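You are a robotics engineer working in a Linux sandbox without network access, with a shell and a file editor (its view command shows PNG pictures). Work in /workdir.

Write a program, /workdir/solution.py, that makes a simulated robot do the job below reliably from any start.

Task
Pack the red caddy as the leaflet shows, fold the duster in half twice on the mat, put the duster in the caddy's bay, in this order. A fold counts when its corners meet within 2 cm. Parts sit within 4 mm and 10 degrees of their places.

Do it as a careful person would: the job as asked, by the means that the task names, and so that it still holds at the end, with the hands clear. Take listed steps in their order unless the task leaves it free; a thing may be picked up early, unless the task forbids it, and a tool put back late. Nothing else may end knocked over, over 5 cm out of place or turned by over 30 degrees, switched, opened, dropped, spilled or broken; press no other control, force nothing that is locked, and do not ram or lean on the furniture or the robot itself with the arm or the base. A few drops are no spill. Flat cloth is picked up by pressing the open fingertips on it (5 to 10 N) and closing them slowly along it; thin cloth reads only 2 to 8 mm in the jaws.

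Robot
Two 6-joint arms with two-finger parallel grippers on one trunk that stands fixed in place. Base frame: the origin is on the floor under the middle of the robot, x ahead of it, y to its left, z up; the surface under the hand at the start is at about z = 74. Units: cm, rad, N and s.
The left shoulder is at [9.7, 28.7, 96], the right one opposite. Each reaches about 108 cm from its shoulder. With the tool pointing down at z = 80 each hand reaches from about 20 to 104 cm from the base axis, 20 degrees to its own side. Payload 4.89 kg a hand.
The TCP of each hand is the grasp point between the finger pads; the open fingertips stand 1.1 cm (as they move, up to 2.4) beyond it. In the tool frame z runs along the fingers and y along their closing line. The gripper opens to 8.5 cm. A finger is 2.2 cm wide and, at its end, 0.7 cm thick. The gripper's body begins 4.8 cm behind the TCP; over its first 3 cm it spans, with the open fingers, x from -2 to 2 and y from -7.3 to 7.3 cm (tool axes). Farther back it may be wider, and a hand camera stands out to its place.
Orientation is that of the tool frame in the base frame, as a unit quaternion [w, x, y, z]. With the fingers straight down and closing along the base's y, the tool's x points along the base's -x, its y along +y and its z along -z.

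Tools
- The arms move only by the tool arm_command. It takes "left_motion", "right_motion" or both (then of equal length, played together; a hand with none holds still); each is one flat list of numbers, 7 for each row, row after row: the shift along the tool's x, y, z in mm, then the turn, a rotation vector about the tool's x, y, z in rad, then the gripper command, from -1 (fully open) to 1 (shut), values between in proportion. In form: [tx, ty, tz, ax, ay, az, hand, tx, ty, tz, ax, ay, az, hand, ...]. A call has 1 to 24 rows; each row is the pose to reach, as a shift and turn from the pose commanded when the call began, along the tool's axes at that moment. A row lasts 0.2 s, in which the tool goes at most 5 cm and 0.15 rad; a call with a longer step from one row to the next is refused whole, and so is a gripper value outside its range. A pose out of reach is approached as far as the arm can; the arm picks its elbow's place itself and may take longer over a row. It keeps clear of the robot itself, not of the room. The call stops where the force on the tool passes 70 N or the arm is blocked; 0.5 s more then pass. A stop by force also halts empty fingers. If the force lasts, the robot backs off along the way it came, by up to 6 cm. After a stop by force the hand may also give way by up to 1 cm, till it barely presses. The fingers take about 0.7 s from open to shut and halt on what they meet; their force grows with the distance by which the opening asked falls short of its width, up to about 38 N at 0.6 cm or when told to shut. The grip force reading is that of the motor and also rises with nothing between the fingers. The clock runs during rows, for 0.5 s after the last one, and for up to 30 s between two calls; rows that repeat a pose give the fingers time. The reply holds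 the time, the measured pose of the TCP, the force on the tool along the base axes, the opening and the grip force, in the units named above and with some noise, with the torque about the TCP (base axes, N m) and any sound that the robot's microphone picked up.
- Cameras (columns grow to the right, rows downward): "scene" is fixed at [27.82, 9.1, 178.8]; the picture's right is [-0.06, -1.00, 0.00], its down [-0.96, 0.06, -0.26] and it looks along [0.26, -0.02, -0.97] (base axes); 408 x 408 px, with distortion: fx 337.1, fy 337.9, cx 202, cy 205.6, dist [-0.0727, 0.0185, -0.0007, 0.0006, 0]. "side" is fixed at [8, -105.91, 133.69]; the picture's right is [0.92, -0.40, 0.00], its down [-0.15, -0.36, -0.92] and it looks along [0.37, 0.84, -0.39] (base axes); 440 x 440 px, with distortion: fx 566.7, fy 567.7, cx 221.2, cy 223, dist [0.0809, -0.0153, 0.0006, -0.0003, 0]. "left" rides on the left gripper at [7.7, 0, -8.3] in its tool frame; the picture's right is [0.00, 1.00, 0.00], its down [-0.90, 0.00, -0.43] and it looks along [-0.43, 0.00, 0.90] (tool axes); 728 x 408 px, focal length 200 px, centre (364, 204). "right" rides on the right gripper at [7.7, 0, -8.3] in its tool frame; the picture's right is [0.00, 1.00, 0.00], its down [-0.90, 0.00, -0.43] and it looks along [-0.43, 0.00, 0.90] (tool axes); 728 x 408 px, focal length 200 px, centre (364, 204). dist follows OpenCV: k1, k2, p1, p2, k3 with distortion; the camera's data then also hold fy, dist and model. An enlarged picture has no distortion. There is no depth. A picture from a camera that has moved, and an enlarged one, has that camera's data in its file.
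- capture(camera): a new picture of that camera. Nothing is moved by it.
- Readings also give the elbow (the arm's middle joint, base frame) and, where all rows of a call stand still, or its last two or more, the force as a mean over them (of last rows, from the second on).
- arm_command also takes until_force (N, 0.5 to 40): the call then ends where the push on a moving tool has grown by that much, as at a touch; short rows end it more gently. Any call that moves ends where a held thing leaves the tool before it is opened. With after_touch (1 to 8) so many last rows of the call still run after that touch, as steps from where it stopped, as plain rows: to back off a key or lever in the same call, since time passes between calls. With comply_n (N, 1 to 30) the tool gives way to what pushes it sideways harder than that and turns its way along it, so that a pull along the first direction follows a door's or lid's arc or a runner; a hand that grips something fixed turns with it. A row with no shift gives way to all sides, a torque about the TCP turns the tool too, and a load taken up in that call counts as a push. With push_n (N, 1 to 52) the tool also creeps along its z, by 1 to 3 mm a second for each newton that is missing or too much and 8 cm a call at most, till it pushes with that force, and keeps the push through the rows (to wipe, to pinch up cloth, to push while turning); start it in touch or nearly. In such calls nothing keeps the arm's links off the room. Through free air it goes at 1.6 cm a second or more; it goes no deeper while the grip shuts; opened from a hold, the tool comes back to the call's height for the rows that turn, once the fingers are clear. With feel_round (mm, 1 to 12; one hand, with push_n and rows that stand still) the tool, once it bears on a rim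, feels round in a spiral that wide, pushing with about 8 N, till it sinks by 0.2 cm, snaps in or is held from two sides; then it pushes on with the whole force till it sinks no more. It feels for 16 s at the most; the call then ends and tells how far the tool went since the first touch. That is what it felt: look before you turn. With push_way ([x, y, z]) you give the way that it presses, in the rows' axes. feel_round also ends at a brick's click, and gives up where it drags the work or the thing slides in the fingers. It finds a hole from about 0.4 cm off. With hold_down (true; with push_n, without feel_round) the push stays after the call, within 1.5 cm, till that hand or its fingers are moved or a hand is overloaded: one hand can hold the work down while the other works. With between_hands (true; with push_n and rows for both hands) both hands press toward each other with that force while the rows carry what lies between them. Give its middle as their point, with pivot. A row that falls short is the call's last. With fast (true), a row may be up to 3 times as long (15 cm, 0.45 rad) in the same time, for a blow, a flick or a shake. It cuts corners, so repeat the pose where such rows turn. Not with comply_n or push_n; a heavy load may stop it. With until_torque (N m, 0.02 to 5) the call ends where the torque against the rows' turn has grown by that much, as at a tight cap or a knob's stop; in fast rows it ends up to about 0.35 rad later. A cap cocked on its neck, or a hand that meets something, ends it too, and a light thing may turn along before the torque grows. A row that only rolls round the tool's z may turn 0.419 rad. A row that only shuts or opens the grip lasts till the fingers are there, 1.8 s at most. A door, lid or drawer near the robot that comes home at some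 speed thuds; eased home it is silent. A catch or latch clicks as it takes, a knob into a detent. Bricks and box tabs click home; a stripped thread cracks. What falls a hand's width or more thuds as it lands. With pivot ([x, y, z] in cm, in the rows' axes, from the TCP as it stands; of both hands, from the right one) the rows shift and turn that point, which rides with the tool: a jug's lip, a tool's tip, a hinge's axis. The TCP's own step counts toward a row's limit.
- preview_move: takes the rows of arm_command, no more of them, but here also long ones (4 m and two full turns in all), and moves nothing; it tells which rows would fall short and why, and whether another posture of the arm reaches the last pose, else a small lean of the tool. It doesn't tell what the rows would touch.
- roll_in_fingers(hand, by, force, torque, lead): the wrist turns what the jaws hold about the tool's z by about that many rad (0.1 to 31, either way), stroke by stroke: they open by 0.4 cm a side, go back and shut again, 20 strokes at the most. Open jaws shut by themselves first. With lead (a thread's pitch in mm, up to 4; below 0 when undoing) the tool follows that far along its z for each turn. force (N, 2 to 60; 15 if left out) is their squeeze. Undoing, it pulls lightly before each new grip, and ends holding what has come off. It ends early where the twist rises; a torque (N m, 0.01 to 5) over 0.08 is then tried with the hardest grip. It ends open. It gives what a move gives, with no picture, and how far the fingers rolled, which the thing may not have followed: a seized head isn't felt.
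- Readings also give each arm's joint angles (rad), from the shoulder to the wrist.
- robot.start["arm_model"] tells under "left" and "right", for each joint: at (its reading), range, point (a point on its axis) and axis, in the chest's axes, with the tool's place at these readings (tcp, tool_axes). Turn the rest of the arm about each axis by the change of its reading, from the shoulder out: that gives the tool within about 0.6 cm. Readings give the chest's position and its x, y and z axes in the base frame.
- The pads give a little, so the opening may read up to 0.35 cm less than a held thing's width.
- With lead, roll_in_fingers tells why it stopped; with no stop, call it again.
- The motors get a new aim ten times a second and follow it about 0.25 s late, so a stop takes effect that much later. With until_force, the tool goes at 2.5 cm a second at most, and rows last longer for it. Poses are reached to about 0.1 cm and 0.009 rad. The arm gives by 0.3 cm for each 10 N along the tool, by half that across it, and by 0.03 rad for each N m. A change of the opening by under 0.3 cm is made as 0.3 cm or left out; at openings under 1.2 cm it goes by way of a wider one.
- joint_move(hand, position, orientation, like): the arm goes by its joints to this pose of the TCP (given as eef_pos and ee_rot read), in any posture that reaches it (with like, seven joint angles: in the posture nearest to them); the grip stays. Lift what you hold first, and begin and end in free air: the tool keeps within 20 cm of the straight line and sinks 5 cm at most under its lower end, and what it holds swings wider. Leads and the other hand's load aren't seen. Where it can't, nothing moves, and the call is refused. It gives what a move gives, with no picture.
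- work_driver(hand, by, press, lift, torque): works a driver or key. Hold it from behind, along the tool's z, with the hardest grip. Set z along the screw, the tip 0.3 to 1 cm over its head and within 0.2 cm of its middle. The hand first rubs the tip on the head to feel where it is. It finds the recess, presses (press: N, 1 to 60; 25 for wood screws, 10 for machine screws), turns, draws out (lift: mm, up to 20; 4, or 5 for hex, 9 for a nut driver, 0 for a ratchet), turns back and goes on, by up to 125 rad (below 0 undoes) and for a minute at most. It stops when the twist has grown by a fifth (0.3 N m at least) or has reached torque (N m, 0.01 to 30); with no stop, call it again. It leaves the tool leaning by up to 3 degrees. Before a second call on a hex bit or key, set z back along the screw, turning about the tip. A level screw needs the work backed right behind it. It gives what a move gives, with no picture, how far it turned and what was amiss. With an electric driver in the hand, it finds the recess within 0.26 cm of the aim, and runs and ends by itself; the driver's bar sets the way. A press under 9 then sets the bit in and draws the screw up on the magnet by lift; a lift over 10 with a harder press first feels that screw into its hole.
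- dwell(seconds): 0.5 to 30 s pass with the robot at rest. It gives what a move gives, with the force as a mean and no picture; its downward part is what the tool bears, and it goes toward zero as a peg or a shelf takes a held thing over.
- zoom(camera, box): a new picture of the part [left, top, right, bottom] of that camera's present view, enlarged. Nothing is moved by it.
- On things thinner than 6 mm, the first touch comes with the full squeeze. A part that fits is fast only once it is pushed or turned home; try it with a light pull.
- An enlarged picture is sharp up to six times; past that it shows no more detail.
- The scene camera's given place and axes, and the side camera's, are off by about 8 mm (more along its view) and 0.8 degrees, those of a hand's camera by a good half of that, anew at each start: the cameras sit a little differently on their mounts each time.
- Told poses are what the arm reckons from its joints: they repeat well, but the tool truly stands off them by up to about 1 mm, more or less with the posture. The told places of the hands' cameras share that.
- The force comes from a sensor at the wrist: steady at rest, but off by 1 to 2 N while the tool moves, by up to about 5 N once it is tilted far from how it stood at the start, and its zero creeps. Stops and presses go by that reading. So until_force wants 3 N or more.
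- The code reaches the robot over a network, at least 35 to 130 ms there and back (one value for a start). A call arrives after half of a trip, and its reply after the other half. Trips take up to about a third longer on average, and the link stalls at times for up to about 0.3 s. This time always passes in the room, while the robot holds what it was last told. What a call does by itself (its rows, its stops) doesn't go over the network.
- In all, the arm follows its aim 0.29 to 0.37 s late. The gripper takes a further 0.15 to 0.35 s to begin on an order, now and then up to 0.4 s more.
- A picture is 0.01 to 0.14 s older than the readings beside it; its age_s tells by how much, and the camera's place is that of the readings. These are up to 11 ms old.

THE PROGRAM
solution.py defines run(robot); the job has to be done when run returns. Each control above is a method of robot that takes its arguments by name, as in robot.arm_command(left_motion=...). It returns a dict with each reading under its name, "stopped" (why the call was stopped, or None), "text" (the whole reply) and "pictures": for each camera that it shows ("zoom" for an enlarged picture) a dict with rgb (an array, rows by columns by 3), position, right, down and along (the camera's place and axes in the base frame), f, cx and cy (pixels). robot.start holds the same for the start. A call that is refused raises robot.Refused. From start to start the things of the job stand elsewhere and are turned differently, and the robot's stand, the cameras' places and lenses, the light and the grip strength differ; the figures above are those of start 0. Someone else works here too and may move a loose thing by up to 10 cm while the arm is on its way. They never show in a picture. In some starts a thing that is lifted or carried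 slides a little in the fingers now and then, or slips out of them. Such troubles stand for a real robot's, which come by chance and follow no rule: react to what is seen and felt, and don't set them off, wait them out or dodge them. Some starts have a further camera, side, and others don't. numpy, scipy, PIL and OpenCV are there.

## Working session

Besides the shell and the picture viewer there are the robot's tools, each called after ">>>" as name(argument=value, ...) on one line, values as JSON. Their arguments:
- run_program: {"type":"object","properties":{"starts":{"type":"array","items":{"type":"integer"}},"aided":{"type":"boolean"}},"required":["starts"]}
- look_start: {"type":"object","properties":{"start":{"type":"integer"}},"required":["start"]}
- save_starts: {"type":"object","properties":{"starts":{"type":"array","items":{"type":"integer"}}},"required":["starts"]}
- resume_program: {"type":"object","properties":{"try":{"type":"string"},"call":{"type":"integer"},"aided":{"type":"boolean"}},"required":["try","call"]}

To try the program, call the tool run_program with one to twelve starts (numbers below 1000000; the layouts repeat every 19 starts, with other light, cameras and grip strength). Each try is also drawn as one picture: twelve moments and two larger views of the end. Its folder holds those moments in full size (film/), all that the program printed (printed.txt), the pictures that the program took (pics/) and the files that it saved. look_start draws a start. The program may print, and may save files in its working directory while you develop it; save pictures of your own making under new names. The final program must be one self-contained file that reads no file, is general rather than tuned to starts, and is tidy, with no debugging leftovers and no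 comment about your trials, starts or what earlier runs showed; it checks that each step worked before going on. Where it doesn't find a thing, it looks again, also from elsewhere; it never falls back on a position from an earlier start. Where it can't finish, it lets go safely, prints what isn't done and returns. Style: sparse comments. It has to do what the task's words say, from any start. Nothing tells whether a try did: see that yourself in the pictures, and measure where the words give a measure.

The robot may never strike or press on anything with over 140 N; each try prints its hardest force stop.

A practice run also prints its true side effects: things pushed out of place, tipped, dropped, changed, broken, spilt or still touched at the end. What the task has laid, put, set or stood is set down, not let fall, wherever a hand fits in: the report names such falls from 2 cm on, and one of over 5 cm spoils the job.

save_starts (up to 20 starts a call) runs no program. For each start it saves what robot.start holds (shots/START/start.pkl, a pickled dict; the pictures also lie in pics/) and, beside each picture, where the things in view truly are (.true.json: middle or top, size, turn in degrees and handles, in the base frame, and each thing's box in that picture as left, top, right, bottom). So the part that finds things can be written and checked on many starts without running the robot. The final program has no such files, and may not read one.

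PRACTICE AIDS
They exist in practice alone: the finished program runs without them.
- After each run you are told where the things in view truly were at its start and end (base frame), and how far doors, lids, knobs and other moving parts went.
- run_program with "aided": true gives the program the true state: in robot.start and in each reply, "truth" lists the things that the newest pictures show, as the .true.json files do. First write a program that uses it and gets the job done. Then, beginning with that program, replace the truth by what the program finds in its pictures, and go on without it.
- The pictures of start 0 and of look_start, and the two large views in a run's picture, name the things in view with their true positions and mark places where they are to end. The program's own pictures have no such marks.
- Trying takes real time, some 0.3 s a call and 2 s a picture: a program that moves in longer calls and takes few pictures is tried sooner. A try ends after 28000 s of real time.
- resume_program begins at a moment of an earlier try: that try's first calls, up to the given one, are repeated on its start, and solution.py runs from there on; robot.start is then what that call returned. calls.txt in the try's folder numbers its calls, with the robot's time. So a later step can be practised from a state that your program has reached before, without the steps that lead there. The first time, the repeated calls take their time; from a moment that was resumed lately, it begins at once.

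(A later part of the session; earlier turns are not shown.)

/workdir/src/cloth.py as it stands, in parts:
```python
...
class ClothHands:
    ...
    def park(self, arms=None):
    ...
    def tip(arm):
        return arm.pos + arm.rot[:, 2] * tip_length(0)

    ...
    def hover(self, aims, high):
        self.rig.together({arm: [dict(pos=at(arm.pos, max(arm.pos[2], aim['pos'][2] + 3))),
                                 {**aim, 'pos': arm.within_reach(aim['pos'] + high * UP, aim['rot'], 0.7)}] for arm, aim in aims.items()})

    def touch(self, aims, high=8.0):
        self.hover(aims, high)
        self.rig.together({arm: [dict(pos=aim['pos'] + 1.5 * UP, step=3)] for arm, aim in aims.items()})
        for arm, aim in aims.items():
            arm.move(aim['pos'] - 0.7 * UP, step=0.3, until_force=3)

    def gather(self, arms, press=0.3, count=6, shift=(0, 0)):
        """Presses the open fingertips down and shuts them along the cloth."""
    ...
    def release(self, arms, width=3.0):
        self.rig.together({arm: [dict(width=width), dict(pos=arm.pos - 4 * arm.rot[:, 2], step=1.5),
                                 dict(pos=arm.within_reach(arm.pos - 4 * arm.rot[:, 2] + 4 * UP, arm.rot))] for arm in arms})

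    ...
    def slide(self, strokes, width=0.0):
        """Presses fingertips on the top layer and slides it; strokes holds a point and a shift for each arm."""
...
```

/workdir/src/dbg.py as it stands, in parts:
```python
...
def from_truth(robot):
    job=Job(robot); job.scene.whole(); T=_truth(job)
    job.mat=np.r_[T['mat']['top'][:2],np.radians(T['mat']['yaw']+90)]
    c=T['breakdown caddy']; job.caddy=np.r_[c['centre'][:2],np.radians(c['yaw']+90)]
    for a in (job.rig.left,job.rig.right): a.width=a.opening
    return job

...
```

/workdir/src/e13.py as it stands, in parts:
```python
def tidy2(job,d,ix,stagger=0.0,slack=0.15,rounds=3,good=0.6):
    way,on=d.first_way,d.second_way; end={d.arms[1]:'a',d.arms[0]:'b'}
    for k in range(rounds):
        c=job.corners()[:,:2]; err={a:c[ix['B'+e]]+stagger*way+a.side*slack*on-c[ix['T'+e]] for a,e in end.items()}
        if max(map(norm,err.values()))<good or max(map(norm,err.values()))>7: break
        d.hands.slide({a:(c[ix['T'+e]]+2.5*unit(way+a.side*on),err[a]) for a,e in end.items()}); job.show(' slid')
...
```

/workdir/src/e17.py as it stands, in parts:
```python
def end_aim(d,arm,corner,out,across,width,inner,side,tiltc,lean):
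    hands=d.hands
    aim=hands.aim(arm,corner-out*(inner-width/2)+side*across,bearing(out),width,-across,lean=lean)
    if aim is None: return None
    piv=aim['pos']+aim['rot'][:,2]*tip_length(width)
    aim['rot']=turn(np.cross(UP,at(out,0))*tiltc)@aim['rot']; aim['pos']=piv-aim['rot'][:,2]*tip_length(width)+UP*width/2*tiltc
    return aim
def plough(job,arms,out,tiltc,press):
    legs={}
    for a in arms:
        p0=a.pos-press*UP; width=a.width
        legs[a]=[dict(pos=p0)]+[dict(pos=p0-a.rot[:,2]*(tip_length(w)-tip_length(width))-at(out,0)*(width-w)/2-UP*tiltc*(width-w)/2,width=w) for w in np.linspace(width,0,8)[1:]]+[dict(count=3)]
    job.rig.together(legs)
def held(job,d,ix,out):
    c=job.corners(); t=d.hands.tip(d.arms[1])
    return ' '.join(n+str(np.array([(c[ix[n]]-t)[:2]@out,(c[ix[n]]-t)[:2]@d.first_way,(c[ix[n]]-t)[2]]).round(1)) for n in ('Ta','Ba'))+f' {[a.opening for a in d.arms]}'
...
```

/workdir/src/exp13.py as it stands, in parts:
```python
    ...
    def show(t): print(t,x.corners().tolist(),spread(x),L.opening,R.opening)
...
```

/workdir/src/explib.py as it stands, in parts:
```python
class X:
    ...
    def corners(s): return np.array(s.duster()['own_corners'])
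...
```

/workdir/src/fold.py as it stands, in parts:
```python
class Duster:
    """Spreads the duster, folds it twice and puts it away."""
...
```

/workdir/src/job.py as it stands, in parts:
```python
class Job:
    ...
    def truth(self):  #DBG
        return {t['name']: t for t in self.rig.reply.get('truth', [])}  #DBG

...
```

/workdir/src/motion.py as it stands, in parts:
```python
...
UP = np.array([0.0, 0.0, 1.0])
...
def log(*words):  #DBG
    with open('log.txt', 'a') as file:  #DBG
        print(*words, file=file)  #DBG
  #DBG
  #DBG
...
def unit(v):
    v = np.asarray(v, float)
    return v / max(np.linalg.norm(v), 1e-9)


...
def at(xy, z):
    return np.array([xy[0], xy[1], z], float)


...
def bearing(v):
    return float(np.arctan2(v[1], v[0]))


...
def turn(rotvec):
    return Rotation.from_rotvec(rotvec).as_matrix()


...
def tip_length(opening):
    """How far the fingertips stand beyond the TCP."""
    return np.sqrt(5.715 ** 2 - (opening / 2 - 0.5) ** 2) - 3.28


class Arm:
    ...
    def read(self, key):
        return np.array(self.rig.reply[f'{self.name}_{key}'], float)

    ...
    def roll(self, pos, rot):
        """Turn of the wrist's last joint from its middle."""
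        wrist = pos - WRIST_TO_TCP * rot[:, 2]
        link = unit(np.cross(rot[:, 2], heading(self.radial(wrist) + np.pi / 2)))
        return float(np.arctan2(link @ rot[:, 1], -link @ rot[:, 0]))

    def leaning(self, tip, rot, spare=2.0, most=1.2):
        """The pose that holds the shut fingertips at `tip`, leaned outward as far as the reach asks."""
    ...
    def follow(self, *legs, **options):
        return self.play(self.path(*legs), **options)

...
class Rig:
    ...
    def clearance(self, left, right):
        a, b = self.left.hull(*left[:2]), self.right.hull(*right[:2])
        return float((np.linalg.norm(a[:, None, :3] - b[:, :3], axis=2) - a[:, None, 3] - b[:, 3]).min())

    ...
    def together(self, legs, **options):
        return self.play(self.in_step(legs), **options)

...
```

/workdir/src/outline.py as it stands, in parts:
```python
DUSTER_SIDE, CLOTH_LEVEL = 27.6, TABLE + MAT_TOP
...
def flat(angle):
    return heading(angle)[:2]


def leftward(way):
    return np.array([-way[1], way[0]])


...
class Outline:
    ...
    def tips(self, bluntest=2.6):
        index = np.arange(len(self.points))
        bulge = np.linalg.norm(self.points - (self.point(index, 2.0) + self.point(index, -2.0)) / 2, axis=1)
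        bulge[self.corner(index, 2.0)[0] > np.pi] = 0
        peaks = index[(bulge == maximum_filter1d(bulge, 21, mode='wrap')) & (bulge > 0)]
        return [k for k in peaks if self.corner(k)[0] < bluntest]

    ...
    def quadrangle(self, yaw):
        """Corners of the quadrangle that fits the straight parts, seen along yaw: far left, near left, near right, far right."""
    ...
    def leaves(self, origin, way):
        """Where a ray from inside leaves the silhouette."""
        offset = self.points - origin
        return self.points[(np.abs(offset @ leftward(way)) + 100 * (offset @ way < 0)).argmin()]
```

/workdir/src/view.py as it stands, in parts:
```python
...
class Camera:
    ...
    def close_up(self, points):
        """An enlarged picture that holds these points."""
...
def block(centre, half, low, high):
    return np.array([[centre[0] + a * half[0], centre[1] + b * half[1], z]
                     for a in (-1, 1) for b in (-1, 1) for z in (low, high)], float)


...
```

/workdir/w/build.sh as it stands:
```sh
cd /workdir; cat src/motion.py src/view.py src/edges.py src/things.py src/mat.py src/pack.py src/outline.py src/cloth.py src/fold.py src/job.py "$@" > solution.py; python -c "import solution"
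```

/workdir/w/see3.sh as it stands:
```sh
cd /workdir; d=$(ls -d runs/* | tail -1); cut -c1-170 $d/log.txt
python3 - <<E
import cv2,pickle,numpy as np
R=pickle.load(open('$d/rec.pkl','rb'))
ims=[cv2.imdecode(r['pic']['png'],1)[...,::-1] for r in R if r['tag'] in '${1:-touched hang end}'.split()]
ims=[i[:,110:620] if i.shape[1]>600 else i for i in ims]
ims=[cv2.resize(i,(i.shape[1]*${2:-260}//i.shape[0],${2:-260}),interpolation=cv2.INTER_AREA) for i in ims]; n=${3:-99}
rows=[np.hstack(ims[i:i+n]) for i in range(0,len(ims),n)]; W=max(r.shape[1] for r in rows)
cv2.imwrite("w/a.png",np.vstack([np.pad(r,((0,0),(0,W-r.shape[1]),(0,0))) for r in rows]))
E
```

>>> resume_program(try="047_start13", call=279, aided=true)

```text
start 13: the program ran to its end; ended at 578 s after 35 calls; force stops 0; side effects: none; picture: runs/068_start13/film.png
truly, at the start (base frame, cm): breakdown caddy middle [76.5, -38.5, 75.3], turned -90.0 degrees; chain lube can middle [86.0, -18.5, 79.4], turned -90.0 degrees; brake fluid bottle middle [86.0, 3.5, 78.4], turned -90.0 degrees; bulb carton middle [86.0, -7.5, 77.3], turned -90.0 degrees; patch tin middle [75.5, -7.5, 75.7], turned -90.0 degrees; fuse carton middle [65.5, -18.5, 75.6], turned -90.0 degrees; tape roll middle [75.5, 3.5, 75.4], turned -90.0 degrees; spark plug carton middle [75.5, -18.5, 75.6], turned -90.0 degrees; box spanner middle [65.5, -2.5, 75.5], turned -90.0 degrees; duster middle [92.3, 24.4, 76.0], its own corners [[85.7, 31.3, 75.3], [90.9, 24.9, 74.2], [88.4, 19.4, 77.6], [97.4, 33.9, 74.1]], 29% lying open; mat top [75.5, -7.5, 74.5], turned -90.0 degrees; caddy's bay top [67.9, -38.5, 74.3], turned -90.0 degrees; rubber mat middle [75.5, -7.5, 74.2], turned -90.0 degrees
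truly, at the end (base frame, cm): breakdown caddy middle [76.5, -38.5, 75.3], turned -90.0 degrees; chain lube can middle [91.2, -32.3, 80.3], turned -90.0 degrees; brake fluid bottle middle [91.2, -38.5, 79.3], turned -90.0 degrees; bulb carton middle [91.0, -44.7, 78.2], turned -90.0 degrees; patch tin middle [85.0, -32.4, 76.6], turned -90.0 degrees; fuse carton middle [85.0, -38.7, 76.5], turned -90.0 degrees; tape roll middle [85.2, -44.7, 76.3], turned -90.0 degrees; spark plug carton middle [79.5, -33.8, 76.5], turned -90.0 degrees; box spanner middle [79.6, -43.3, 76.4], turned -90.0 degrees; duster middle [80.0, -3.4, 75.1], its own corners [[87.7, -4.1, 74.7], [88.4, -2.9, 74.6], [89.9, -4.9, 75.3], [88.7, -2.4, 75.5]], 29% lying open; mat top [76.6, -6.9, 74.5], turned -90.0 degrees; caddy's bay top [67.9, -38.5, 74.3], turned -90.0 degrees; rubber mat middle [76.6, -6.9, 74.2], turned -90.0 degrees; leaflet middle [106.7, -14.8, 87.3], turned -89.0 degrees
```

```bash
cd /workdir; sh w/see3.sh "touched end" 330 3
```

```text
start t518 Ba(-14.1,6.4,0.9) Bb(13.3,7.6,0.1) Ta(-11.6,5.8,0.5) Tb(15.2,4.0,0.7) [2.6, 4.1]
 slid t531 Ba(-14.3,6.4,0.4) Bb(13.3,7.6,0.1) Ta(-13.9,6.6,0.4) Tb(12.9,7.8,0.8) [0.4, 0.8]
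TIDY 356 t534 Ba(-14.3,6.4,0.4) Bb(13.3,7.6,0.1) Ta(-13.9,6.6,0.4) Tb(12.9,7.8,0.8) [0.4, 0.8]
 crease 0.2 t544 Ba(-13.1,6.6,0.2) Bb(14.5,8.1,0.1) Ta(-12.8,6.0,0.3) Tb(14.0,8.2,0.8) [0.6, 0.9]
 raised t547 Ba(-13.5,8.3,0.2) Bb(13.6,7.1,0.1) Ta(-14.4,5.6,0.1) Tb(12.4,7.3,0.7) [1.4, 2.8]
clear 2.973487078177838
 touched t556 Ba(-13.5,8.3,0.2) Bb(13.6,7.1,0.1) Ta(-14.4,5.4,0.1) Tb(12.4,7.3,0.7) [1.4, 3.0]
 ploughed t559 Ba(-11.7,7.9,1.1) Bb(13.6,7.1,0.1) Ta(-11.5,5.2,0.5) Tb(12.1,7.4,0.7) [1.6, 2.8]
    Ta[0.1 0.7 0.8] Ba[ 0.1 -2.1  1.4] [0.2, 0.2]
    up Ta[0.1 0.7 0.3] Ba[ 0.2 -2.   0.9] [0.2, 0.2]
 laid t567 Ba(12.4,9.2,2.7) Bb(13.6,7.1,0.1) Ta(12.7,6.7,1.4) Tb(12.3,7.5,0.2) 3.5
    Ta[-0.   0.8  0.2] Ba[-0.  -1.6  1.5] [0.2, 0.2]
 released t569 Ba(13.3,9.6,0.8) Bb(13.6,7.1,0.1) Ta(14.2,7.0,1.0) Tb(12.3,7.5,0.2) 2.8
FOLD2 217 t573 Ba(13.3,9.6,0.8) Bb(13.6,7.1,0.1) Ta(14.2,7.0,1.0) Tb(12.3,7.5,0.2) 2.8
```

View /workdir/w/a.png

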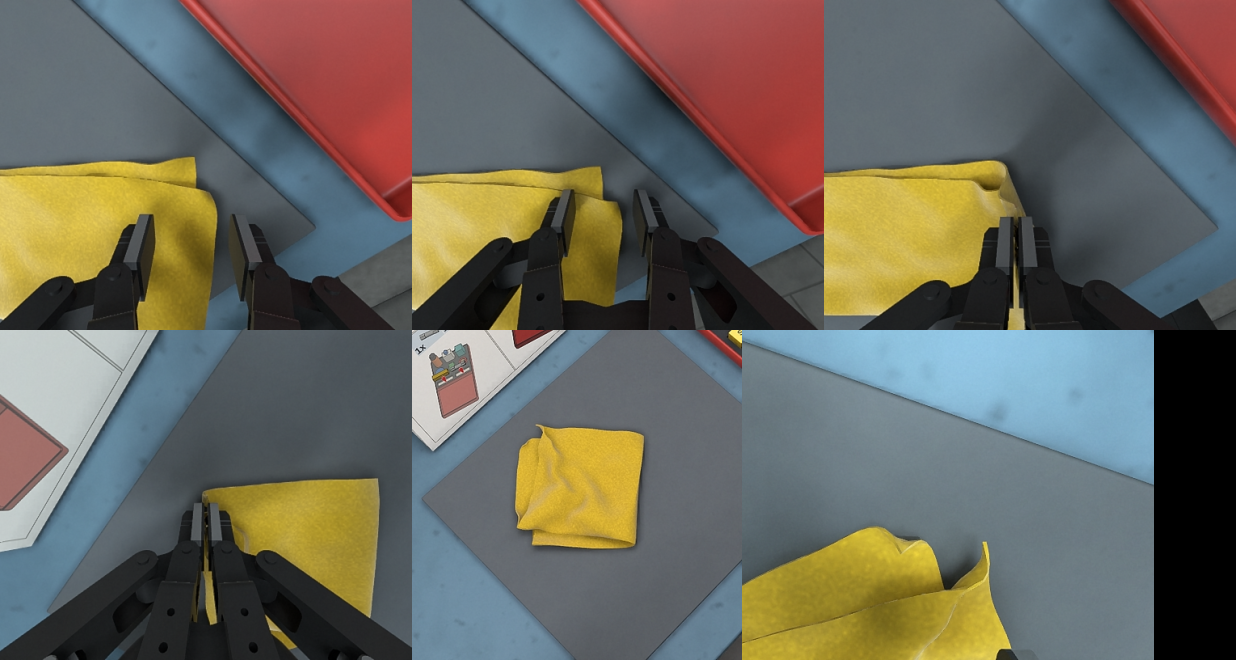

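```bash
cd /workdir; cat > src/e20.py <<'E'

def trial(job,d,ix,kind,width,inset,press=0.25,dip=0.0,side=1.0):
    hands=d.hands; R=d.arms[1]; way,on=d.first_way,d.second_way; k=unit(on-way)
    c=job.corners(); tip=c[ix['Ba'],:2]; before=f"T-B {vec((c[ix['Ta']]-c[ix['Ba']])[:2],d)} z {c[ix['Ba'],2]-74.5:.1f},{c[ix['Ta'],2]-74.5:.1f}"
    if kind=='X':
        aim=hands.aim(R,tip-inset*k,bearing(k)+np.pi/2,width,k); hands.touch({R:aim},4); hands.gather([R],press=press); out=k; pull=0.6
    else:
        hands.touch({R:end_aim(d,R,tip,on,way,width,inset,side,dip,0)},4); plough(job,[R],on,dip,press); out=on; pull=inset-0.3
    f=R.read('contact_force')[2]; p0=R.pos+press*UP
    R.follow(dict(pos=p0+4*UP-at(on,0)*2.5,step=1.3),dict(count=2)); c=job.corners(); t=hands.tip(R)
    job.keep('touched',job.hand_camera.close_up(block(hands.tip(R),(4,4),74.5,80)))
    log(f'TRIAL {kind} w {width} in {inset} press {press} dip {dip} side {side} | {before} | F {f:.0f} open {R.opening}',*[n+str(np.array([(c[ix[n]]-t)[:2]@out,(c[ix[n]]-t)[:2]@leftward(out),(c[ix[n]]-t)[2]]).round(1)) for n in ('Ta','Ba')],'mat',np.round(job.truth()['mat']['top'][:2]-job.mat[:2],1) if 'mat' in job.truth() else '')
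    p1=p0+0.5*UP+at(out,0)*pull
    R.follow(dict(pos=p1,step=1.0),dict(width=3.0,count=2),dict(count=2),dict(pos=p1+at(out,0)*5,step=1.3),dict(pos=p1+at(out,0)*5+4*UP))
    c=job.corners()[:,:2]
    hands.slide({R:(c[ix['Ta']]-1.6*k,np.clip(c[ix['Ba']]-c[ix['Ta']]-0.3*k,-4,4))},2.0)
def vec(v,d): return f'({v@-d.second_way:.1f},{v@-d.first_way:.1f})'
def run(robot):
    job=from_truth(robot); job.hand_camera.fix=np.array(FIX); job.duster=d=Duster(job); way,on=d.first_way,d.second_way
    d.hands.park()
    ix={n:i for i,n in NAMES.items()}; job.frame=(d.site[:2],-on,-way,NAMES); job.show('start')
    tidy2(job,d,ix,rounds=1); d.hands.park([d.arms[0]])
    for v in VAR: trial(job,d,ix,*v)
E
cat > w/p.py <<'E'
NAMES={0:'Tb',1:'Bb',2:'Ba',3:'Ta'}; FIX=[-0.009,0.002,0.002,-0.125,-0.041,-0.364]
VAR=[('X',6.2,1.7),('X',5.2,1.2),('X',7.0,2.2),('X',6.2,1.7),('X',5.2,1.2),('X',7.0,2.2)]
E
sh w/build.sh src/dbg.py src/e13.py src/e17.py src/e20.py w/p.py
```

```text
(no output)
```

>>> resume_program(try="047_start13", call=279, aided=true)

```text
start 13: the program ran to its end; ended at 669 s after 77 calls; force stops 0; side effects: kit cloth is still touched; picture: runs/069_start13/film.png
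truly, at the start (base frame, cm): breakdown caddy middle [76.5, -38.5, 75.3], turned -90.0 degrees; chain lube can middle [86.0, -18.5, 79.4], turned -90.0 degrees; brake fluid bottle middle [86.0, 3.5, 78.4], turned -90.0 degrees; bulb carton middle [86.0, -7.5, 77.3], turned -90.0 degrees; patch tin middle [75.5, -7.5, 75.7], turned -90.0 degrees; fuse carton middle [65.5, -18.5, 75.6], turned -90.0 degrees; tape roll middle [75.5, 3.5, 75.4], turned -90.0 degrees; spark plug carton middle [75.5, -18.5, 75.6], turned -90.0 degrees; box spanner middle [65.5, -2.5, 75.5], turned -90.0 degrees; duster middle [92.3, 24.4, 76.0], its own corners [[85.7, 31.3, 75.3], [90.9, 24.9, 74.2], [88.4, 19.4, 77.6], [97.4, 33.9, 74.1]], 29% lying open; mat top [75.5, -7.5, 74.5], turned -90.0 degrees; caddy's bay top [67.9, -38.5, 74.3], turned -90.0 degrees; rubber mat middle [75.5, -7.5, 74.2], turned -90.0 degrees
truly, at the end (base frame, cm): breakdown caddy middle [76.5, -38.5, 75.3], turned -90.0 degrees; chain lube can middle [91.2, -32.3, 80.3], turned -90.0 degrees; brake fluid bottle middle [91.2, -38.5, 79.3], turned -90.0 degrees; bulb carton middle [91.0, -44.7, 78.2], turned -90.0 degrees; patch tin middle [85.0, -32.4, 76.6], turned -90.0 degrees; fuse carton middle [85.0, -38.7, 76.5], turned -90.0 degrees; tape roll middle [85.2, -44.7, 76.3], turned -90.0 degrees; spark plug carton middle [79.5, -33.8, 76.5], turned -90.0 degrees; box spanner middle [79.6, -43.3, 76.4], turned -90.0 degrees; duster middle [71.4, -12.9, 75.3], its own corners [[84.1, -18.0, 75.0], [86.1, -8.6, 74.6], [64.4, -23.6, 74.8], [64.4, -22.9, 76.8]], 48% lying open; mat top [75.5, -7.5, 74.5], turned -90.0 degrees; caddy's bay top [67.9, -38.5, 74.3], turned -90.0 degrees; rubber mat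 middle [75.5, -7.5, 74.2], turned -90.0 degrees; leaflet middle [106.7, -14.8, 87.3], turned -89.0 degrees
```

```bash
cd /workdir; sh w/see3.sh "touched end" 260 6
```

```text
start t518 Ba(-14.1,6.4,0.9) Bb(13.3,7.6,0.1) Ta(-11.6,5.8,0.5) Tb(15.2,4.0,0.7) [2.6, 4.1]
 slid t531 Ba(-14.2,6.4,0.1) Bb(13.3,7.6,0.1) Ta(-13.9,6.1,0.3) Tb(13.0,7.8,0.8) [0.5, 0.8]
TRIAL X w 6.2 in 1.7 press 0.25 dip 0.0 side 1.0 | T-B (0.4,-0.4) z 0.1,0.3 | F 4 open 0.92 Ta[ 0.5 -0.5  1.2] Ba[ 1.6 -0.4  1.2] mat [0. 0.]
TRIAL X w 5.2 in 1.2 press 0.25 dip 0.0 side 1.0 | T-B (0.1,-1.4) z 0.1,0.1 | F 4 open 0.99 Ta[0.6 0.3 1. ] Ba[0.9 0.2 0.9] mat [0. 0.]
TRIAL X w 7.0 in 2.2 press 0.25 dip 0.0 side 1.0 | T-B (0.1,-0.4) z 0.3,0.1 | F 4 open 0.51 Ta[2.3 0.3 0.9] Ba[2.2 0.3 0.2] mat [0. 0.]
TRIAL X w 6.2 in 1.7 press 0.25 dip 0.0 side 1.0 | T-B (0.8,-0.4) z 0.3,0.9 | F 7 open 0.37 Ta[0.3 0.1 1.7] Ba[1.5 0.1 0.1] mat [0. 0.]
TRIAL X w 5.2 in 1.2 press 0.25 dip 0.0 side 1.0 | T-B (0.6,-0.4) z 0.1,0.8 | F 8 open 0.41 Ta[ 0.2 -0.1  1.3] Ba[1.1 0.  0.2] mat [0. 0.]
TRIAL X w 7.0 in 2.2 press 0.25 dip 0.0 side 1.0 | T-B (0.1,-1.3) z 0.1,0.9 | F 6 open 0.41 Ta[0.7 0.  1.5] Ba[2.1 0.2 1. ] mat [0. 0.]
```

View /workdir/w/a.png

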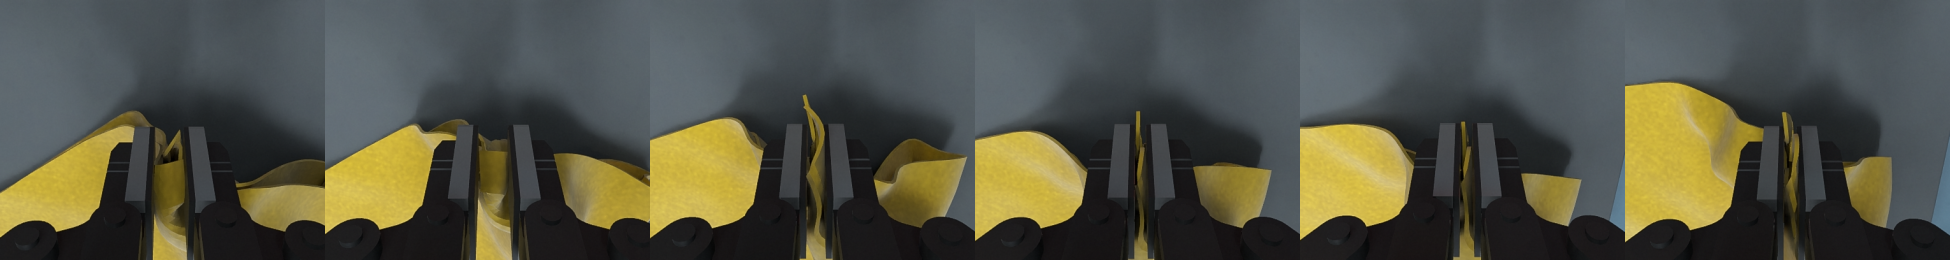

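```bash
cd /workdir; cat > src/e21.py <<'E'

def x_fold(job,d,ix,o,width=6.0,inset=1.6,press=0.25,lean=0.0,clean=0.5,cturn=0.0,cwidth=6.0,cinset=1.8,tiltend=0.7,short=1.2,endh=1.2,roll=0.8,apex=0.95,opn=2.4):
    hands=d.hands; L,R=d.arms; way,on=d.first_way,d.second_way
    q=o.quadrangle(bearing(way)); out=unit(q[1]-q[2]); across=leftward(-out)
    ks={R:unit(out-across),L:unit(out+across)}; tip={a:o.points[(o.points@k).argmax()] for a,k in ks.items()}
    log('tip off',vec(tip[R]-job.corners()[ix['Ba'],:2],d),vec(tip[R]-q[1],d),vec(tip[L]-q[0],d))
    aims={R:hands.aim(R,tip[R]-inset*ks[R],bearing(ks[R])+np.pi/2,width,ks[R],lean=lean),
          L:hands.aim(L,tip[L]-(cinset+0.7*(clean>0))*ks[L],bearing(ks[L])+np.pi/2-cturn,cwidth,flat(bearing(ks[L])-cturn),lean=clean)}
    log('clear',job.rig.clearance(*[(aims[a]['pos'],aims[a]['rot']) for a in d.arms]),[round(a.roll(k['pos'],k['rot']),2) for a,k in aims.items()])
    def pic(tag): job.keep(tag,job.hand_camera.close_up(block(hands.tip(R),(7,7),74.5,78)))
    hands.touch(aims,6); hands.gather(d.arms,press=press); job.show(' gathered'); log('   ',held(job,d,ix,out))
    arms=d.arms; tips={a:hands.tip(a)[:2] for a in arms}; rots={a:a.rot for a in arms}
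    span=(tips[R]-q[2])@out-short; axis=np.cross(UP,at(-out,0))
    def go(*st):
        legs={a:[dict(**a.leaning(at(tips[a]-s*out,CLOTH_LEVEL+h),turn(axis*t)@turn(-UP*a.side*r*(roll-cturn*(a is L)))@rots[a],1.0),step=step) for s,h,t,r,step in st] for a in arms}
        log('  clear',[round(job.rig.clearance(*[(legs[a][i]['pos'],legs[a][i]['rot']) for a in arms]),1) for i in range(len(st))],[round(a.roll(legs[a][-1]['pos'],legs[a][-1]['rot']),2) for a in arms])
        job.rig.together(legs)
    go((3,4,0,0.2,1.2)); log('    up',held(job,d,ix,out))
    go((span/2,span/2*apex,0,0.7,1.5),(span-3,4,tiltend*0.8,1,1.5),(span,endh,tiltend,1,1.0)); job.show(' laid'); log('   ',held(job,d,ix,out)); pic('touched')
    hands.release(arms,opn); job.show(' released')
def vec(v,d): return f'({v@-d.second_way:.1f},{v@-d.first_way:.1f})'
end_fold=x_fold
E
cat > w/p.py <<'E'
NAMES={0:'Tb',1:'Bb',2:'Ba',3:'Ta'}; FIX=[-0.009,0.002,0.002,-0.125,-0.041,-0.364]
P=dict()
E
sh w/build.sh src/dbg.py src/e13.py src/e17.py src/e21.py w/p.py
```

```text
(no output)
```

>>> resume_program(try="047_start13", call=279, aided=true)

```text
start 13: the program ran to its end; ended at 571 s after 27 calls; force stops 0; side effects: none; picture: runs/070_start13/film.png
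truly, at the start (base frame, cm): breakdown caddy middle [76.5, -38.5, 75.3], turned -90.0 degrees; chain lube can middle [86.0, -18.5, 79.4], turned -90.0 degrees; brake fluid bottle middle [86.0, 3.5, 78.4], turned -90.0 degrees; bulb carton middle [86.0, -7.5, 77.3], turned -90.0 degrees; patch tin middle [75.5, -7.5, 75.7], turned -90.0 degrees; fuse carton middle [65.5, -18.5, 75.6], turned -90.0 degrees; tape roll middle [75.5, 3.5, 75.4], turned -90.0 degrees; spark plug carton middle [75.5, -18.5, 75.6], turned -90.0 degrees; box spanner middle [65.5, -2.5, 75.5], turned -90.0 degrees; duster middle [92.3, 24.4, 76.0], its own corners [[85.7, 31.3, 75.3], [90.9, 24.9, 74.2], [88.4, 19.4, 77.6], [97.4, 33.9, 74.1]], 29% lying open; mat top [75.5, -7.5, 74.5], turned -90.0 degrees; caddy's bay top [67.9, -38.5, 74.3], turned -90.0 degrees; rubber mat middle [75.5, -7.5, 74.2], turned -90.0 degrees
truly, at the end (base frame, cm): breakdown caddy middle [76.5, -38.5, 75.3], turned -90.0 degrees; chain lube can middle [91.2, -32.3, 80.3], turned -90.0 degrees; brake fluid bottle middle [91.2, -38.5, 79.3], turned -90.0 degrees; bulb carton middle [91.0, -44.7, 78.2], turned -90.0 degrees; patch tin middle [85.0, -32.4, 76.6], turned -90.0 degrees; fuse carton middle [85.0, -38.7, 76.5], turned -90.0 degrees; tape roll middle [85.2, -44.7, 76.3], turned -90.0 degrees; spark plug carton middle [79.5, -33.8, 76.5], turned -90.0 degrees; box spanner middle [79.6, -43.3, 76.4], turned -90.0 degrees; duster middle [81.5, -2.3, 75.5], its own corners [[88.3, -4.3, 74.7], [88.4, -3.9, 74.6], [89.5, -1.7, 77.0], [90.1, 1.4, 77.7]], 24% lying open; mat top [75.5, -7.5, 74.5], turned -90.0 degrees; caddy's bay top [67.9, -38.5, 74.3], turned -90.0 degrees; rubber mat middle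 [75.5, -7.5, 74.2], turned -90.0 degrees; leaflet middle [106.7, -14.8, 87.3], turned -89.0 degrees
```

```bash
cd /workdir; sh w/see3.sh "touched end" 330 3
```

```text
start t518 Ba(-14.1,6.4,0.9) Bb(13.3,7.6,0.1) Ta(-11.6,5.8,0.5) Tb(15.2,4.0,0.7) [2.6, 4.1]
 slid t531 Ba(-14.3,6.4,0.4) Bb(13.3,7.6,0.1) Ta(-13.9,6.6,0.4) Tb(12.9,7.8,0.8) [0.4, 0.8]
TIDY 356 t534 Ba(-14.3,6.4,0.4) Bb(13.3,7.6,0.1) Ta(-13.9,6.6,0.4) Tb(12.9,7.8,0.8) [0.4, 0.8]
tip off (0.0,0.1) (0.7,-0.3) (0.3,-0.4)
clear 2.4081214313445187 [-1.37, -0.56]
 gathered t552 Ba(-13.6,5.8,0.8) Bb(12.9,7.8,0.1) Ta(-13.4,5.5,1.0) Tb(12.4,8.1,0.8) [0.4, 0.9]
    Ta[ 0.4 -0.1  1.1] Ba[ 0.5 -0.4  0.9] [0.31, 0.44]
  clear [3.9] [-0.35, -1.5]
    up Ta[ 0.4 -0.3  0.9] Ba[ 0.4 -0.5  0.8] [0.17, 0.37]
  clear [5.8, 5.0, 4.5] [0.66, -1.83]
 laid t560 Ba(12.3,7.6,1.7) Bb(12.9,7.8,0.1) Ta(12.3,7.8,2.7) Tb(12.6,8.1,0.2) 2.7
    Ta[ 0.  -0.5  1.5] Ba[ 0.  -0.4  0.5] [0.17, 0.37]
 released t562 Ba(15.3,7.1,2.5) Bb(12.9,7.8,0.1) Ta(17.9,5.3,3.2) Tb(12.6,8.1,0.2) 6.7
FOLD2 177 t566 Ba(15.3,7.1,2.5) Bb(12.9,7.8,0.1) Ta(17.9,5.3,3.2) Tb(12.6,8.1,0.2) 6.7
```

View /workdir/w/a.png

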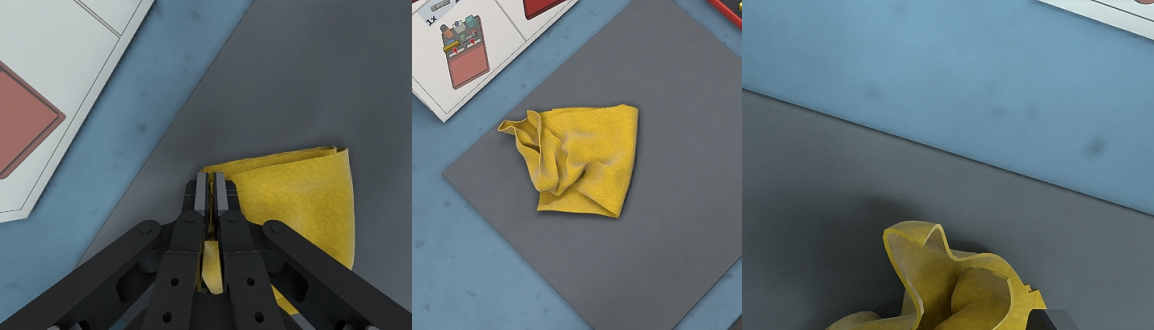

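```bash
cd /workdir; cat > src/e22.py <<'E'

def xv_fold(job,d,ix,o,xw=5.4,xin=1.3,xgap=1.5,width=4.2,inner=2.8,side=1.0,tiltc=0.05,press=0.25,clean=0.6,cside=1.4,tiltend=0.7,short=1.0,endh=1.2,opn=2.4,back=4):
    hands=d.hands; L,R=d.arms; way,on=d.first_way,d.second_way
    q=o.quadrangle(bearing(way)); out=unit(q[1]-q[2]); across=leftward(-out); k=unit(out-across)
    tip=o.points[(o.points@k).argmax()]
    crease=o.leaves(q[0]-2.5*out-4*across,across); ca=o.leaves(crease-cside*across-2*out,out)
    def pic(tag): job.keep(tag,job.hand_camera.close_up(block(hands.tip(R),(6,6),74.5,78)))
    hands.touch({R:hands.aim(R,tip-xin*k,bearing(k)+np.pi/2,xw,k)},6); p0=R.pos-0.2*UP
    R.follow(dict(pos=p0),*[dict(pos=p0-UP*-(tip_length(w)-tip_length(xw)),width=w) for w in np.linspace(xw,xgap,6)[1:]],dict(count=3)); job.show(' squeezed')
    R.follow(dict(pos=R.pos+0.4*UP),dict(width=3.4,count=2),dict(count=2),dict(pos=R.pos+3.5*UP,step=1.5)); job.show(' opened')
    aims={R:end_aim(d,R,tip,out,across,width,inner,side,tiltc,0.0),L:end_aim(d,L,ca,out,-across,4.2,3.0,0,0.05,clean)}
    hands.hover(aims,3); pic('touched')
    hands.touch(aims,3); job.show(' touched'); plough(job,d.arms,out,tiltc,press); job.show(' ploughed'); log('   ',held(job,d,ix,out))
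    arms=d.arms; tips={a:hands.tip(a)[:2] for a in arms}; rots={a:a.rot for a in arms}
    span=(tips[R]-q[2])@out-short; axis=np.cross(UP,at(-out,0))
    def go(*st):
        job.rig.together({a:[dict(**a.leaning(at(tips[a]-s*out,CLOTH_LEVEL+h),turn(axis*t)@rots[a],1.0),step=step) for s,h,t,step in st] for a in arms})
    go((3,4,0,1.2)); log('    up',held(job,d,ix,out))
    go((span/2,span/2*0.95,0,1.5),(span-3,4,tiltend*0.8,1.5),(span,endh,tiltend,1.0)); job.show(' laid'); log('   ',held(job,d,ix,out)); pic('touched')
    job.rig.together({a:[dict(width=opn,count=2),dict(count=3)] for a in arms}); job.show(' opened')
    hands.release(arms,opn); job.show(' released')
def vec(v,d): return f'({v@-d.second_way:.1f},{v@-d.first_way:.1f})'
end_fold=xv_fold
E
sh w/build.sh src/dbg.py src/e13.py src/e17.py src/e22.py w/p.py
```

```text
(no output)
```

>>> resume_program(try="047_start13", call=279, aided=true)

```text
start 13: the program ran to its end; ended at 583 s after 35 calls; force stops 0; side effects: none; picture: runs/071_start13/film.png
truly, at the start (base frame, cm): breakdown caddy middle [76.5, -38.5, 75.3], turned -90.0 degrees; chain lube can middle [86.0, -18.5, 79.4], turned -90.0 degrees; brake fluid bottle middle [86.0, 3.5, 78.4], turned -90.0 degrees; bulb carton middle [86.0, -7.5, 77.3], turned -90.0 degrees; patch tin middle [75.5, -7.5, 75.7], turned -90.0 degrees; fuse carton middle [65.5, -18.5, 75.6], turned -90.0 degrees; tape roll middle [75.5, 3.5, 75.4], turned -90.0 degrees; spark plug carton middle [75.5, -18.5, 75.6], turned -90.0 degrees; box spanner middle [65.5, -2.5, 75.5], turned -90.0 degrees; duster middle [92.3, 24.4, 76.0], its own corners [[85.7, 31.3, 75.3], [90.9, 24.9, 74.2], [88.4, 19.4, 77.6], [97.4, 33.9, 74.1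]], 29% lying open; mat top [75.5, -7.5, 74.5], turned -90.0 degrees; caddy's bay top [67.9, -38.5, 74.3], turned -90.0 degrees; rubber mat middle [75.5, -7.5, 74.2], turned -90.0 degrees
truly, at the end (base frame, cm): breakdown caddy middle [76.5, -38.5, 75.3], turned -90.0 degrees; chain lube can middle [91.2, -32.3, 80.3], turned -90.0 degrees; brake fluid bottle middle [91.2, -38.5, 79.3], turned -90.0 degrees; bulb carton middle [91.0, -44.7, 78.2], turned -90.0 degrees; patch tin middle [85.0, -32.4, 76.6], turned -90.0 degrees; fuse carton middle [85.0, -38.7, 76.5], turned -90.0 degrees; tape roll middle [85.2, -44.7, 76.3], turned -90.0 degrees; spark plug carton middle [79.5, -33.8, 76.5], turned -90.0 degrees; box spanner middle [79.6, -43.3, 76.4], turned -90.0 degrees; duster middle [81.2, -4.1, 75.2], its own corners [[89.8, -5.3, 74.6], [89.9, -3.8, 74.6], [89.0, -3.2, 76.3], [89.3, -2.6, 76.5]], 26% lying open; mat top [76.8, -7.0, 74.5], turned -91.0 degrees; caddy's bay top [67.9, -38.5, 74.3], turned -90.0 degrees; rubber mat middle [76.8, -7.0, 74.2], turned -91.0 degrees; leaflet middle [106.7, -14.8, 87.3], turned -89.0 degrees
```

```bash
cd /workdir; sh w/see3.sh "touched end" 330 4
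```

```text
start t518 Ba(-14.1,6.4,0.9) Bb(13.3,7.6,0.1) Ta(-11.6,5.8,0.5) Tb(15.2,4.0,0.7) [2.6, 4.1]
 slid t531 Ba(-14.3,6.4,0.4) Bb(13.3,7.6,0.1) Ta(-13.9,6.6,0.4) Tb(12.9,7.8,0.8) [0.4, 0.8]
TIDY 356 t534 Ba(-14.3,6.4,0.4) Bb(13.3,7.6,0.1) Ta(-13.9,6.6,0.4) Tb(12.9,7.8,0.8) [0.4, 0.8]
 squeezed t545 Ba(-13.6,6.6,0.7) Bb(12.9,7.9,0.1) Ta(-13.0,6.1,0.8) Tb(12.5,8.1,0.8) [0.8, 0.8]
 opened t548 Ba(-13.7,6.6,0.8) Bb(12.9,7.9,0.1) Ta(-13.5,6.4,0.9) Tb(12.5,8.1,0.8) [0.3, 0.8]
 touched t559 Ba(-13.8,6.4,0.8) Bb(12.9,7.9,0.1) Ta(-13.9,6.2,0.8) Tb(12.5,8.1,0.8) [0.2, 0.8]
 ploughed t562 Ba(-11.5,6.6,1.0) Bb(13.9,8.8,0.1) Ta(-11.8,5.6,1.1) Tb(12.8,9.8,0.8) [1.0, 1.7]
    Ta[0.4 0.1 1.3] Ba[ 0.1 -0.9  1.2] [0.0, 0.85]
    up Ta[0.1 0.1 1.1] Ba[ 0.1 -0.4  1. ] [0.0, 0.27]
 laid t569 Ba(12.6,7.5,2.3) Bb(14.0,8.8,0.1) Ta(12.6,7.1,2.4) Tb(12.9,9.8,0.3) 3.5
    Ta[0.  0.3 1.2] Ba[-0.  -0.1  1.1] [0.0, 0.27]
 opened t572 Ba(13.4,7.6,2.4) Bb(14.1,8.8,0.1) Ta(12.8,7.3,2.7) Tb(12.9,9.8,0.5) 3.4
 released t574 Ba(13.9,7.8,1.8) Bb(14.1,8.8,0.1) Ta(14.5,7.6,2.0) Tb(12.9,9.8,0.1) 3.3
FOLD2 191 t578 Ba(13.9,7.8,1.8) Bb(14.1,8.8,0.1) Ta(14.5,7.6,2.0) Tb(12.9,9.8,0.1) 3.3
```

View /workdir/w/a.png

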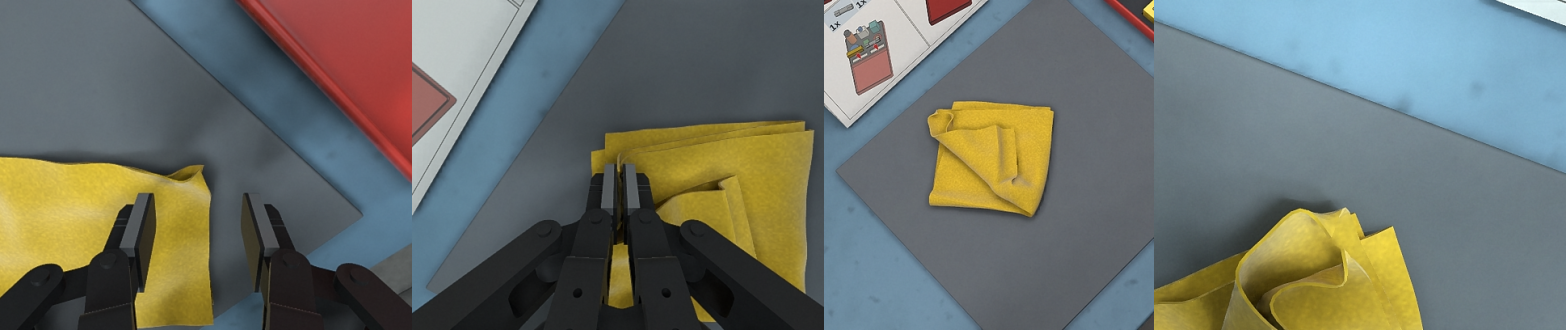

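```bash
cd /workdir; cat > src/e22.py <<'E'

def plough2(job,a,out,dip,press,lead=2):
    p0=a.pos-press*UP; width=a.width
    gaps=[*np.arange(width,1.2,-0.5),0.6,0]; cmd=[g if g>1.2 else 0 for g in gaps]+[0]*(lead+2); gaps=[width]*lead+gaps+[0,0]
    a.follow(dict(pos=p0),*[dict(pos=p0-a.rot[:,2]*(tip_length(g)-tip_length(width))-at(out,dip)*(width-g)/2,width=w) for g,w in zip(gaps,cmd)])
def xv_fold(job,d,ix,o,xw=5.4,xin=1.3,xgap=1.5,width=3.6,inner=2.2,side=1.0,high=0.3,clean=0.6,cside=1.2,tiltend=0.7,short=1.6,endh=1.0,opn=3.0,sweep=4.5,sweeph=0.8):
    hands=d.hands; L,R=d.arms; way,on=d.first_way,d.second_way
    q=o.quadrangle(bearing(way)); out=unit(q[1]-q[2]); across=leftward(-out); k=unit(out-across)
    tip=o.points[(o.points@k).argmax()]
    crease=o.leaves(q[0]-2.5*out-4*across,across); ca=o.leaves(crease-cside*across-2*out,out)
    def pic(tag): job.keep(tag,job.hand_camera.close_up(block(hands.tip(R),(6,6),74.5,78)))
    aims={R:hands.aim(R,tip-xin*k,bearing(k)+np.pi/2,xw,k),L:end_aim(d,L,ca,out,-across,4.2,3.2,0,0.1,clean)}
    hands.touch(aims,6); plough2(job,L,out,0.1,0.3); job.show(f' crease {L.opening}')
    p0=R.pos-0.2*UP
    R.follow(dict(pos=p0),dict(pos=p0+UP*(tip_length(xgap)-tip_length(xw)),width=xgap,count=5),dict(count=3)); job.show(' squeezed')
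    R.follow(dict(pos=R.pos+0.4*UP),dict(width=3.4,count=2),dict(count=2),dict(pos=R.pos+3.5*UP,step=1.5)); job.show(' opened')
    aim=end_aim(d,R,tip,out,across,width,inner,side,0.0,0.0)
    hands.hover({R:aim},3); R.follow(dict(pos=aim['pos']+high*UP,step=1.0),dict(count=2)); job.show(f' down {R.read("contact_force")}'); pic('touched')
    plough2(job,R,out,0,0); job.show(' ploughed'); log('   ',held(job,d,ix,out))
    arms=d.arms; tips={a:hands.tip(a)[:2] for a in arms}; rots={a:a.rot for a in arms}
    span=(tips[R]-q[2])@out-short; axis=np.cross(UP,at(-out,0))
    def go(*st):
        job.rig.together({a:[dict(**a.leaning(at(tips[a]-s*out,CLOTH_LEVEL+h),turn(axis*t)@rots[a],1.0),step=step) for s,h,t,step in st] for a in arms})
    go((3,4,0,1.2)); log('    up',held(job,d,ix,out))
    go((span/2,span/2*0.95,0,1.5),(span-3,4,tiltend*0.8,1.5),(span,endh+0.6,tiltend,1.0)); job.show(' laid'); log('   ',held(job,d,ix,out)); pic('touched')
    job.rig.together({a:[dict(width=opn,count=2),dict(count=3)] for a in arms}); job.show(' opened')
    def rear(a,s,h):
        rot=turn(axis*tiltend)@rots[a]; p=a.leaning(at(tips[a]-s*out,CLOTH_LEVEL+h),rot,1.0); r=p['rot']
        low=min((p['pos']+r[:,2]*tip_length(opn)+sy*r[:,1]*(opn/2+0.7)+sx*1.1*r[:,0])[2] for sx in(1,-1) for sy in (1,-1))
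        return dict(pos=p['pos']+UP*(CLOTH_LEVEL+h-low),rot=r,step=0.8)
    job.rig.together({a:[rear(a,span,sweeph),rear(a,span+sweep,sweeph),rear(a,span+sweep,5)] for a in arms}); job.show(' swept')
def vec(v,d): return f'({v@-d.second_way:.1f},{v@-d.first_way:.1f})'
end_fold=xv_fold
E
cat > w/p.py <<'E'
NAMES={0:'Tb',1:'Bb',2:'Ba',3:'Ta'}; FIX=[-0.009,0.002,0.002,-0.125,-0.041,-0.364]
P=dict(tiltend=0.0)
E
sh w/build.sh src/dbg.py src/e13.py src/e17.py src/e22.py w/p.py
```

```text
(no output)
```

>>> resume_program(try="047_start13", call=279, aided=true)

```text
start 13: the program ran to its end; ended at 583 s after 34 calls; force stops 0; side effects: none; picture: runs/072_start13/film.png
truly, at the start (base frame, cm): breakdown caddy middle [76.5, -38.5, 75.3], turned -90.0 degrees; chain lube can middle [86.0, -18.5, 79.4], turned -90.0 degrees; brake fluid bottle middle [86.0, 3.5, 78.4], turned -90.0 degrees; bulb carton middle [86.0, -7.5, 77.3], turned -90.0 degrees; patch tin middle [75.5, -7.5, 75.7], turned -90.0 degrees; fuse carton middle [65.5, -18.5, 75.6], turned -90.0 degrees; tape roll middle [75.5, 3.5, 75.4], turned -90.0 degrees; spark plug carton middle [75.5, -18.5, 75.6], turned -90.0 degrees; box spanner middle [65.5, -2.5, 75.5], turned -90.0 degrees; duster middle [92.3, 24.4, 76.0], its own corners [[85.7, 31.3, 75.3], [90.9, 24.9, 74.2], [88.4, 19.4, 77.6], [97.4, 33.9, 74.1]], 29% lying open; mat top [75.5, -7.5, 74.5], turned -90.0 degrees; caddy's bay top [67.9, -38.5, 74.3], turned -90.0 degrees; rubber mat middle [75.5, -7.5, 74.2], turned -90.0 degrees
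truly, at the end (base frame, cm): breakdown caddy middle [76.5, -38.5, 75.3], turned -90.0 degrees; chain lube can middle [91.2, -32.3, 80.3], turned -90.0 degrees; brake fluid bottle middle [91.2, -38.5, 79.3], turned -90.0 degrees; bulb carton middle [91.0, -44.7, 78.2], turned -90.0 degrees; patch tin middle [85.0, -32.4, 76.6], turned -90.0 degrees; fuse carton middle [85.0, -38.7, 76.5], turned -90.0 degrees; tape roll middle [85.2, -44.7, 76.3], turned -90.0 degrees; spark plug carton middle [79.5, -33.8, 76.5], turned -90.0 degrees; box spanner middle [79.6, -43.3, 76.4], turned -90.0 degrees; duster middle [79.6, -3.7, 75.3], its own corners [[88.8, -3.9, 74.7], [88.6, -3.6, 74.6], [76.5, -7.2, 76.5], [88.4, -3.3, 76.3]], 25% lying open; mat top [75.6, -7.5, 74.5], turned -90.0 degrees; caddy's bay top [67.9, -38.5, 74.3], turned -90.0 degrees; rubber mat middle [75.6, -7.5, 74.2], turned -90.0 degrees; leaflet middle [106.7, -14.8, 87.3], turned -89.0 degrees
```

```bash
cd /workdir; sh w/see3.sh "touched end" 330 4
```

```text
start t518 Ba(-14.1,6.4,0.9) Bb(13.3,7.6,0.1) Ta(-11.6,5.8,0.5) Tb(15.2,4.0,0.7) [2.6, 4.1]
 slid t531 Ba(-14.3,6.4,0.4) Bb(13.3,7.6,0.1) Ta(-14.0,6.5,0.4) Tb(12.9,7.8,0.8) [0.3, 0.8]
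TIDY 356 t534 Ba(-14.3,6.4,0.4) Bb(13.3,7.6,0.1) Ta(-14.0,6.5,0.4) Tb(12.9,7.8,0.8) [0.3, 0.8]
 crease 0.24 t547 Ba(-14.3,5.9,0.1) Bb(13.4,7.7,0.1) Ta(-13.9,5.6,0.3) Tb(13.0,7.9,0.8) [0.5, 0.8]
 squeezed t551 Ba(-13.3,5.2,0.9) Bb(13.3,7.8,0.1) Ta(-13.2,4.9,2.2) Tb(12.9,8.1,0.7) [0.8, 1.3]
 opened t554 Ba(-13.8,5.2,0.7) Bb(13.3,7.8,0.1) Ta(-14.4,5.2,0.9) Tb(12.9,8.1,0.7) [0.6, 0.8]
 down [ 0.7 -0.1  0.1] t559 Ba(-13.7,5.1,0.8) Bb(13.3,7.8,0.1) Ta(-14.2,5.3,1.0) Tb(12.9,8.1,0.7) [0.6, 0.8]
 ploughed t562 Ba(-11.9,5.1,0.1) Bb(13.3,7.8,0.1) Ta(-12.0,4.9,0.1) Tb(12.8,8.1,0.7) [0.2, 0.9]
    Ta[ 0.   0.7 -0.2] Ba[-0.1  0.5 -0.2] [0.24, 0.2]
    up Ta[ 0.1  0.7 -0.2] Ba[ 4.   1.6 -3.8] [0.2, 0.2]
 laid t568 Ba(2.1,2.0,3.4) Bb(13.3,7.8,0.1) Ta(12.0,6.6,1.4) Tb(13.2,8.1,0.7) [0.7, 2.0]
    Ta[ 0.1  0.8 -0.2] Ba[10.2  5.4  1.8] [0.2, 0.2]
 opened t571 Ba(1.6,2.3,2.5) Bb(13.3,7.8,0.1) Ta(12.0,6.6,2.0) Tb(13.3,8.1,0.5) [0.5, 2.4]
 swept t574 Ba(2.2,1.8,2.0) Bb(13.3,7.8,0.1) Ta(13.4,7.4,1.8) Tb(13.2,8.1,0.2) [0.4, 1.7]
FOLD2 184 t578 Ba(2.2,1.8,2.0) Bb(13.3,7.8,0.1) Ta(13.4,7.4,1.8) Tb(13.2,8.1,0.2) [0.4, 1.7]
```

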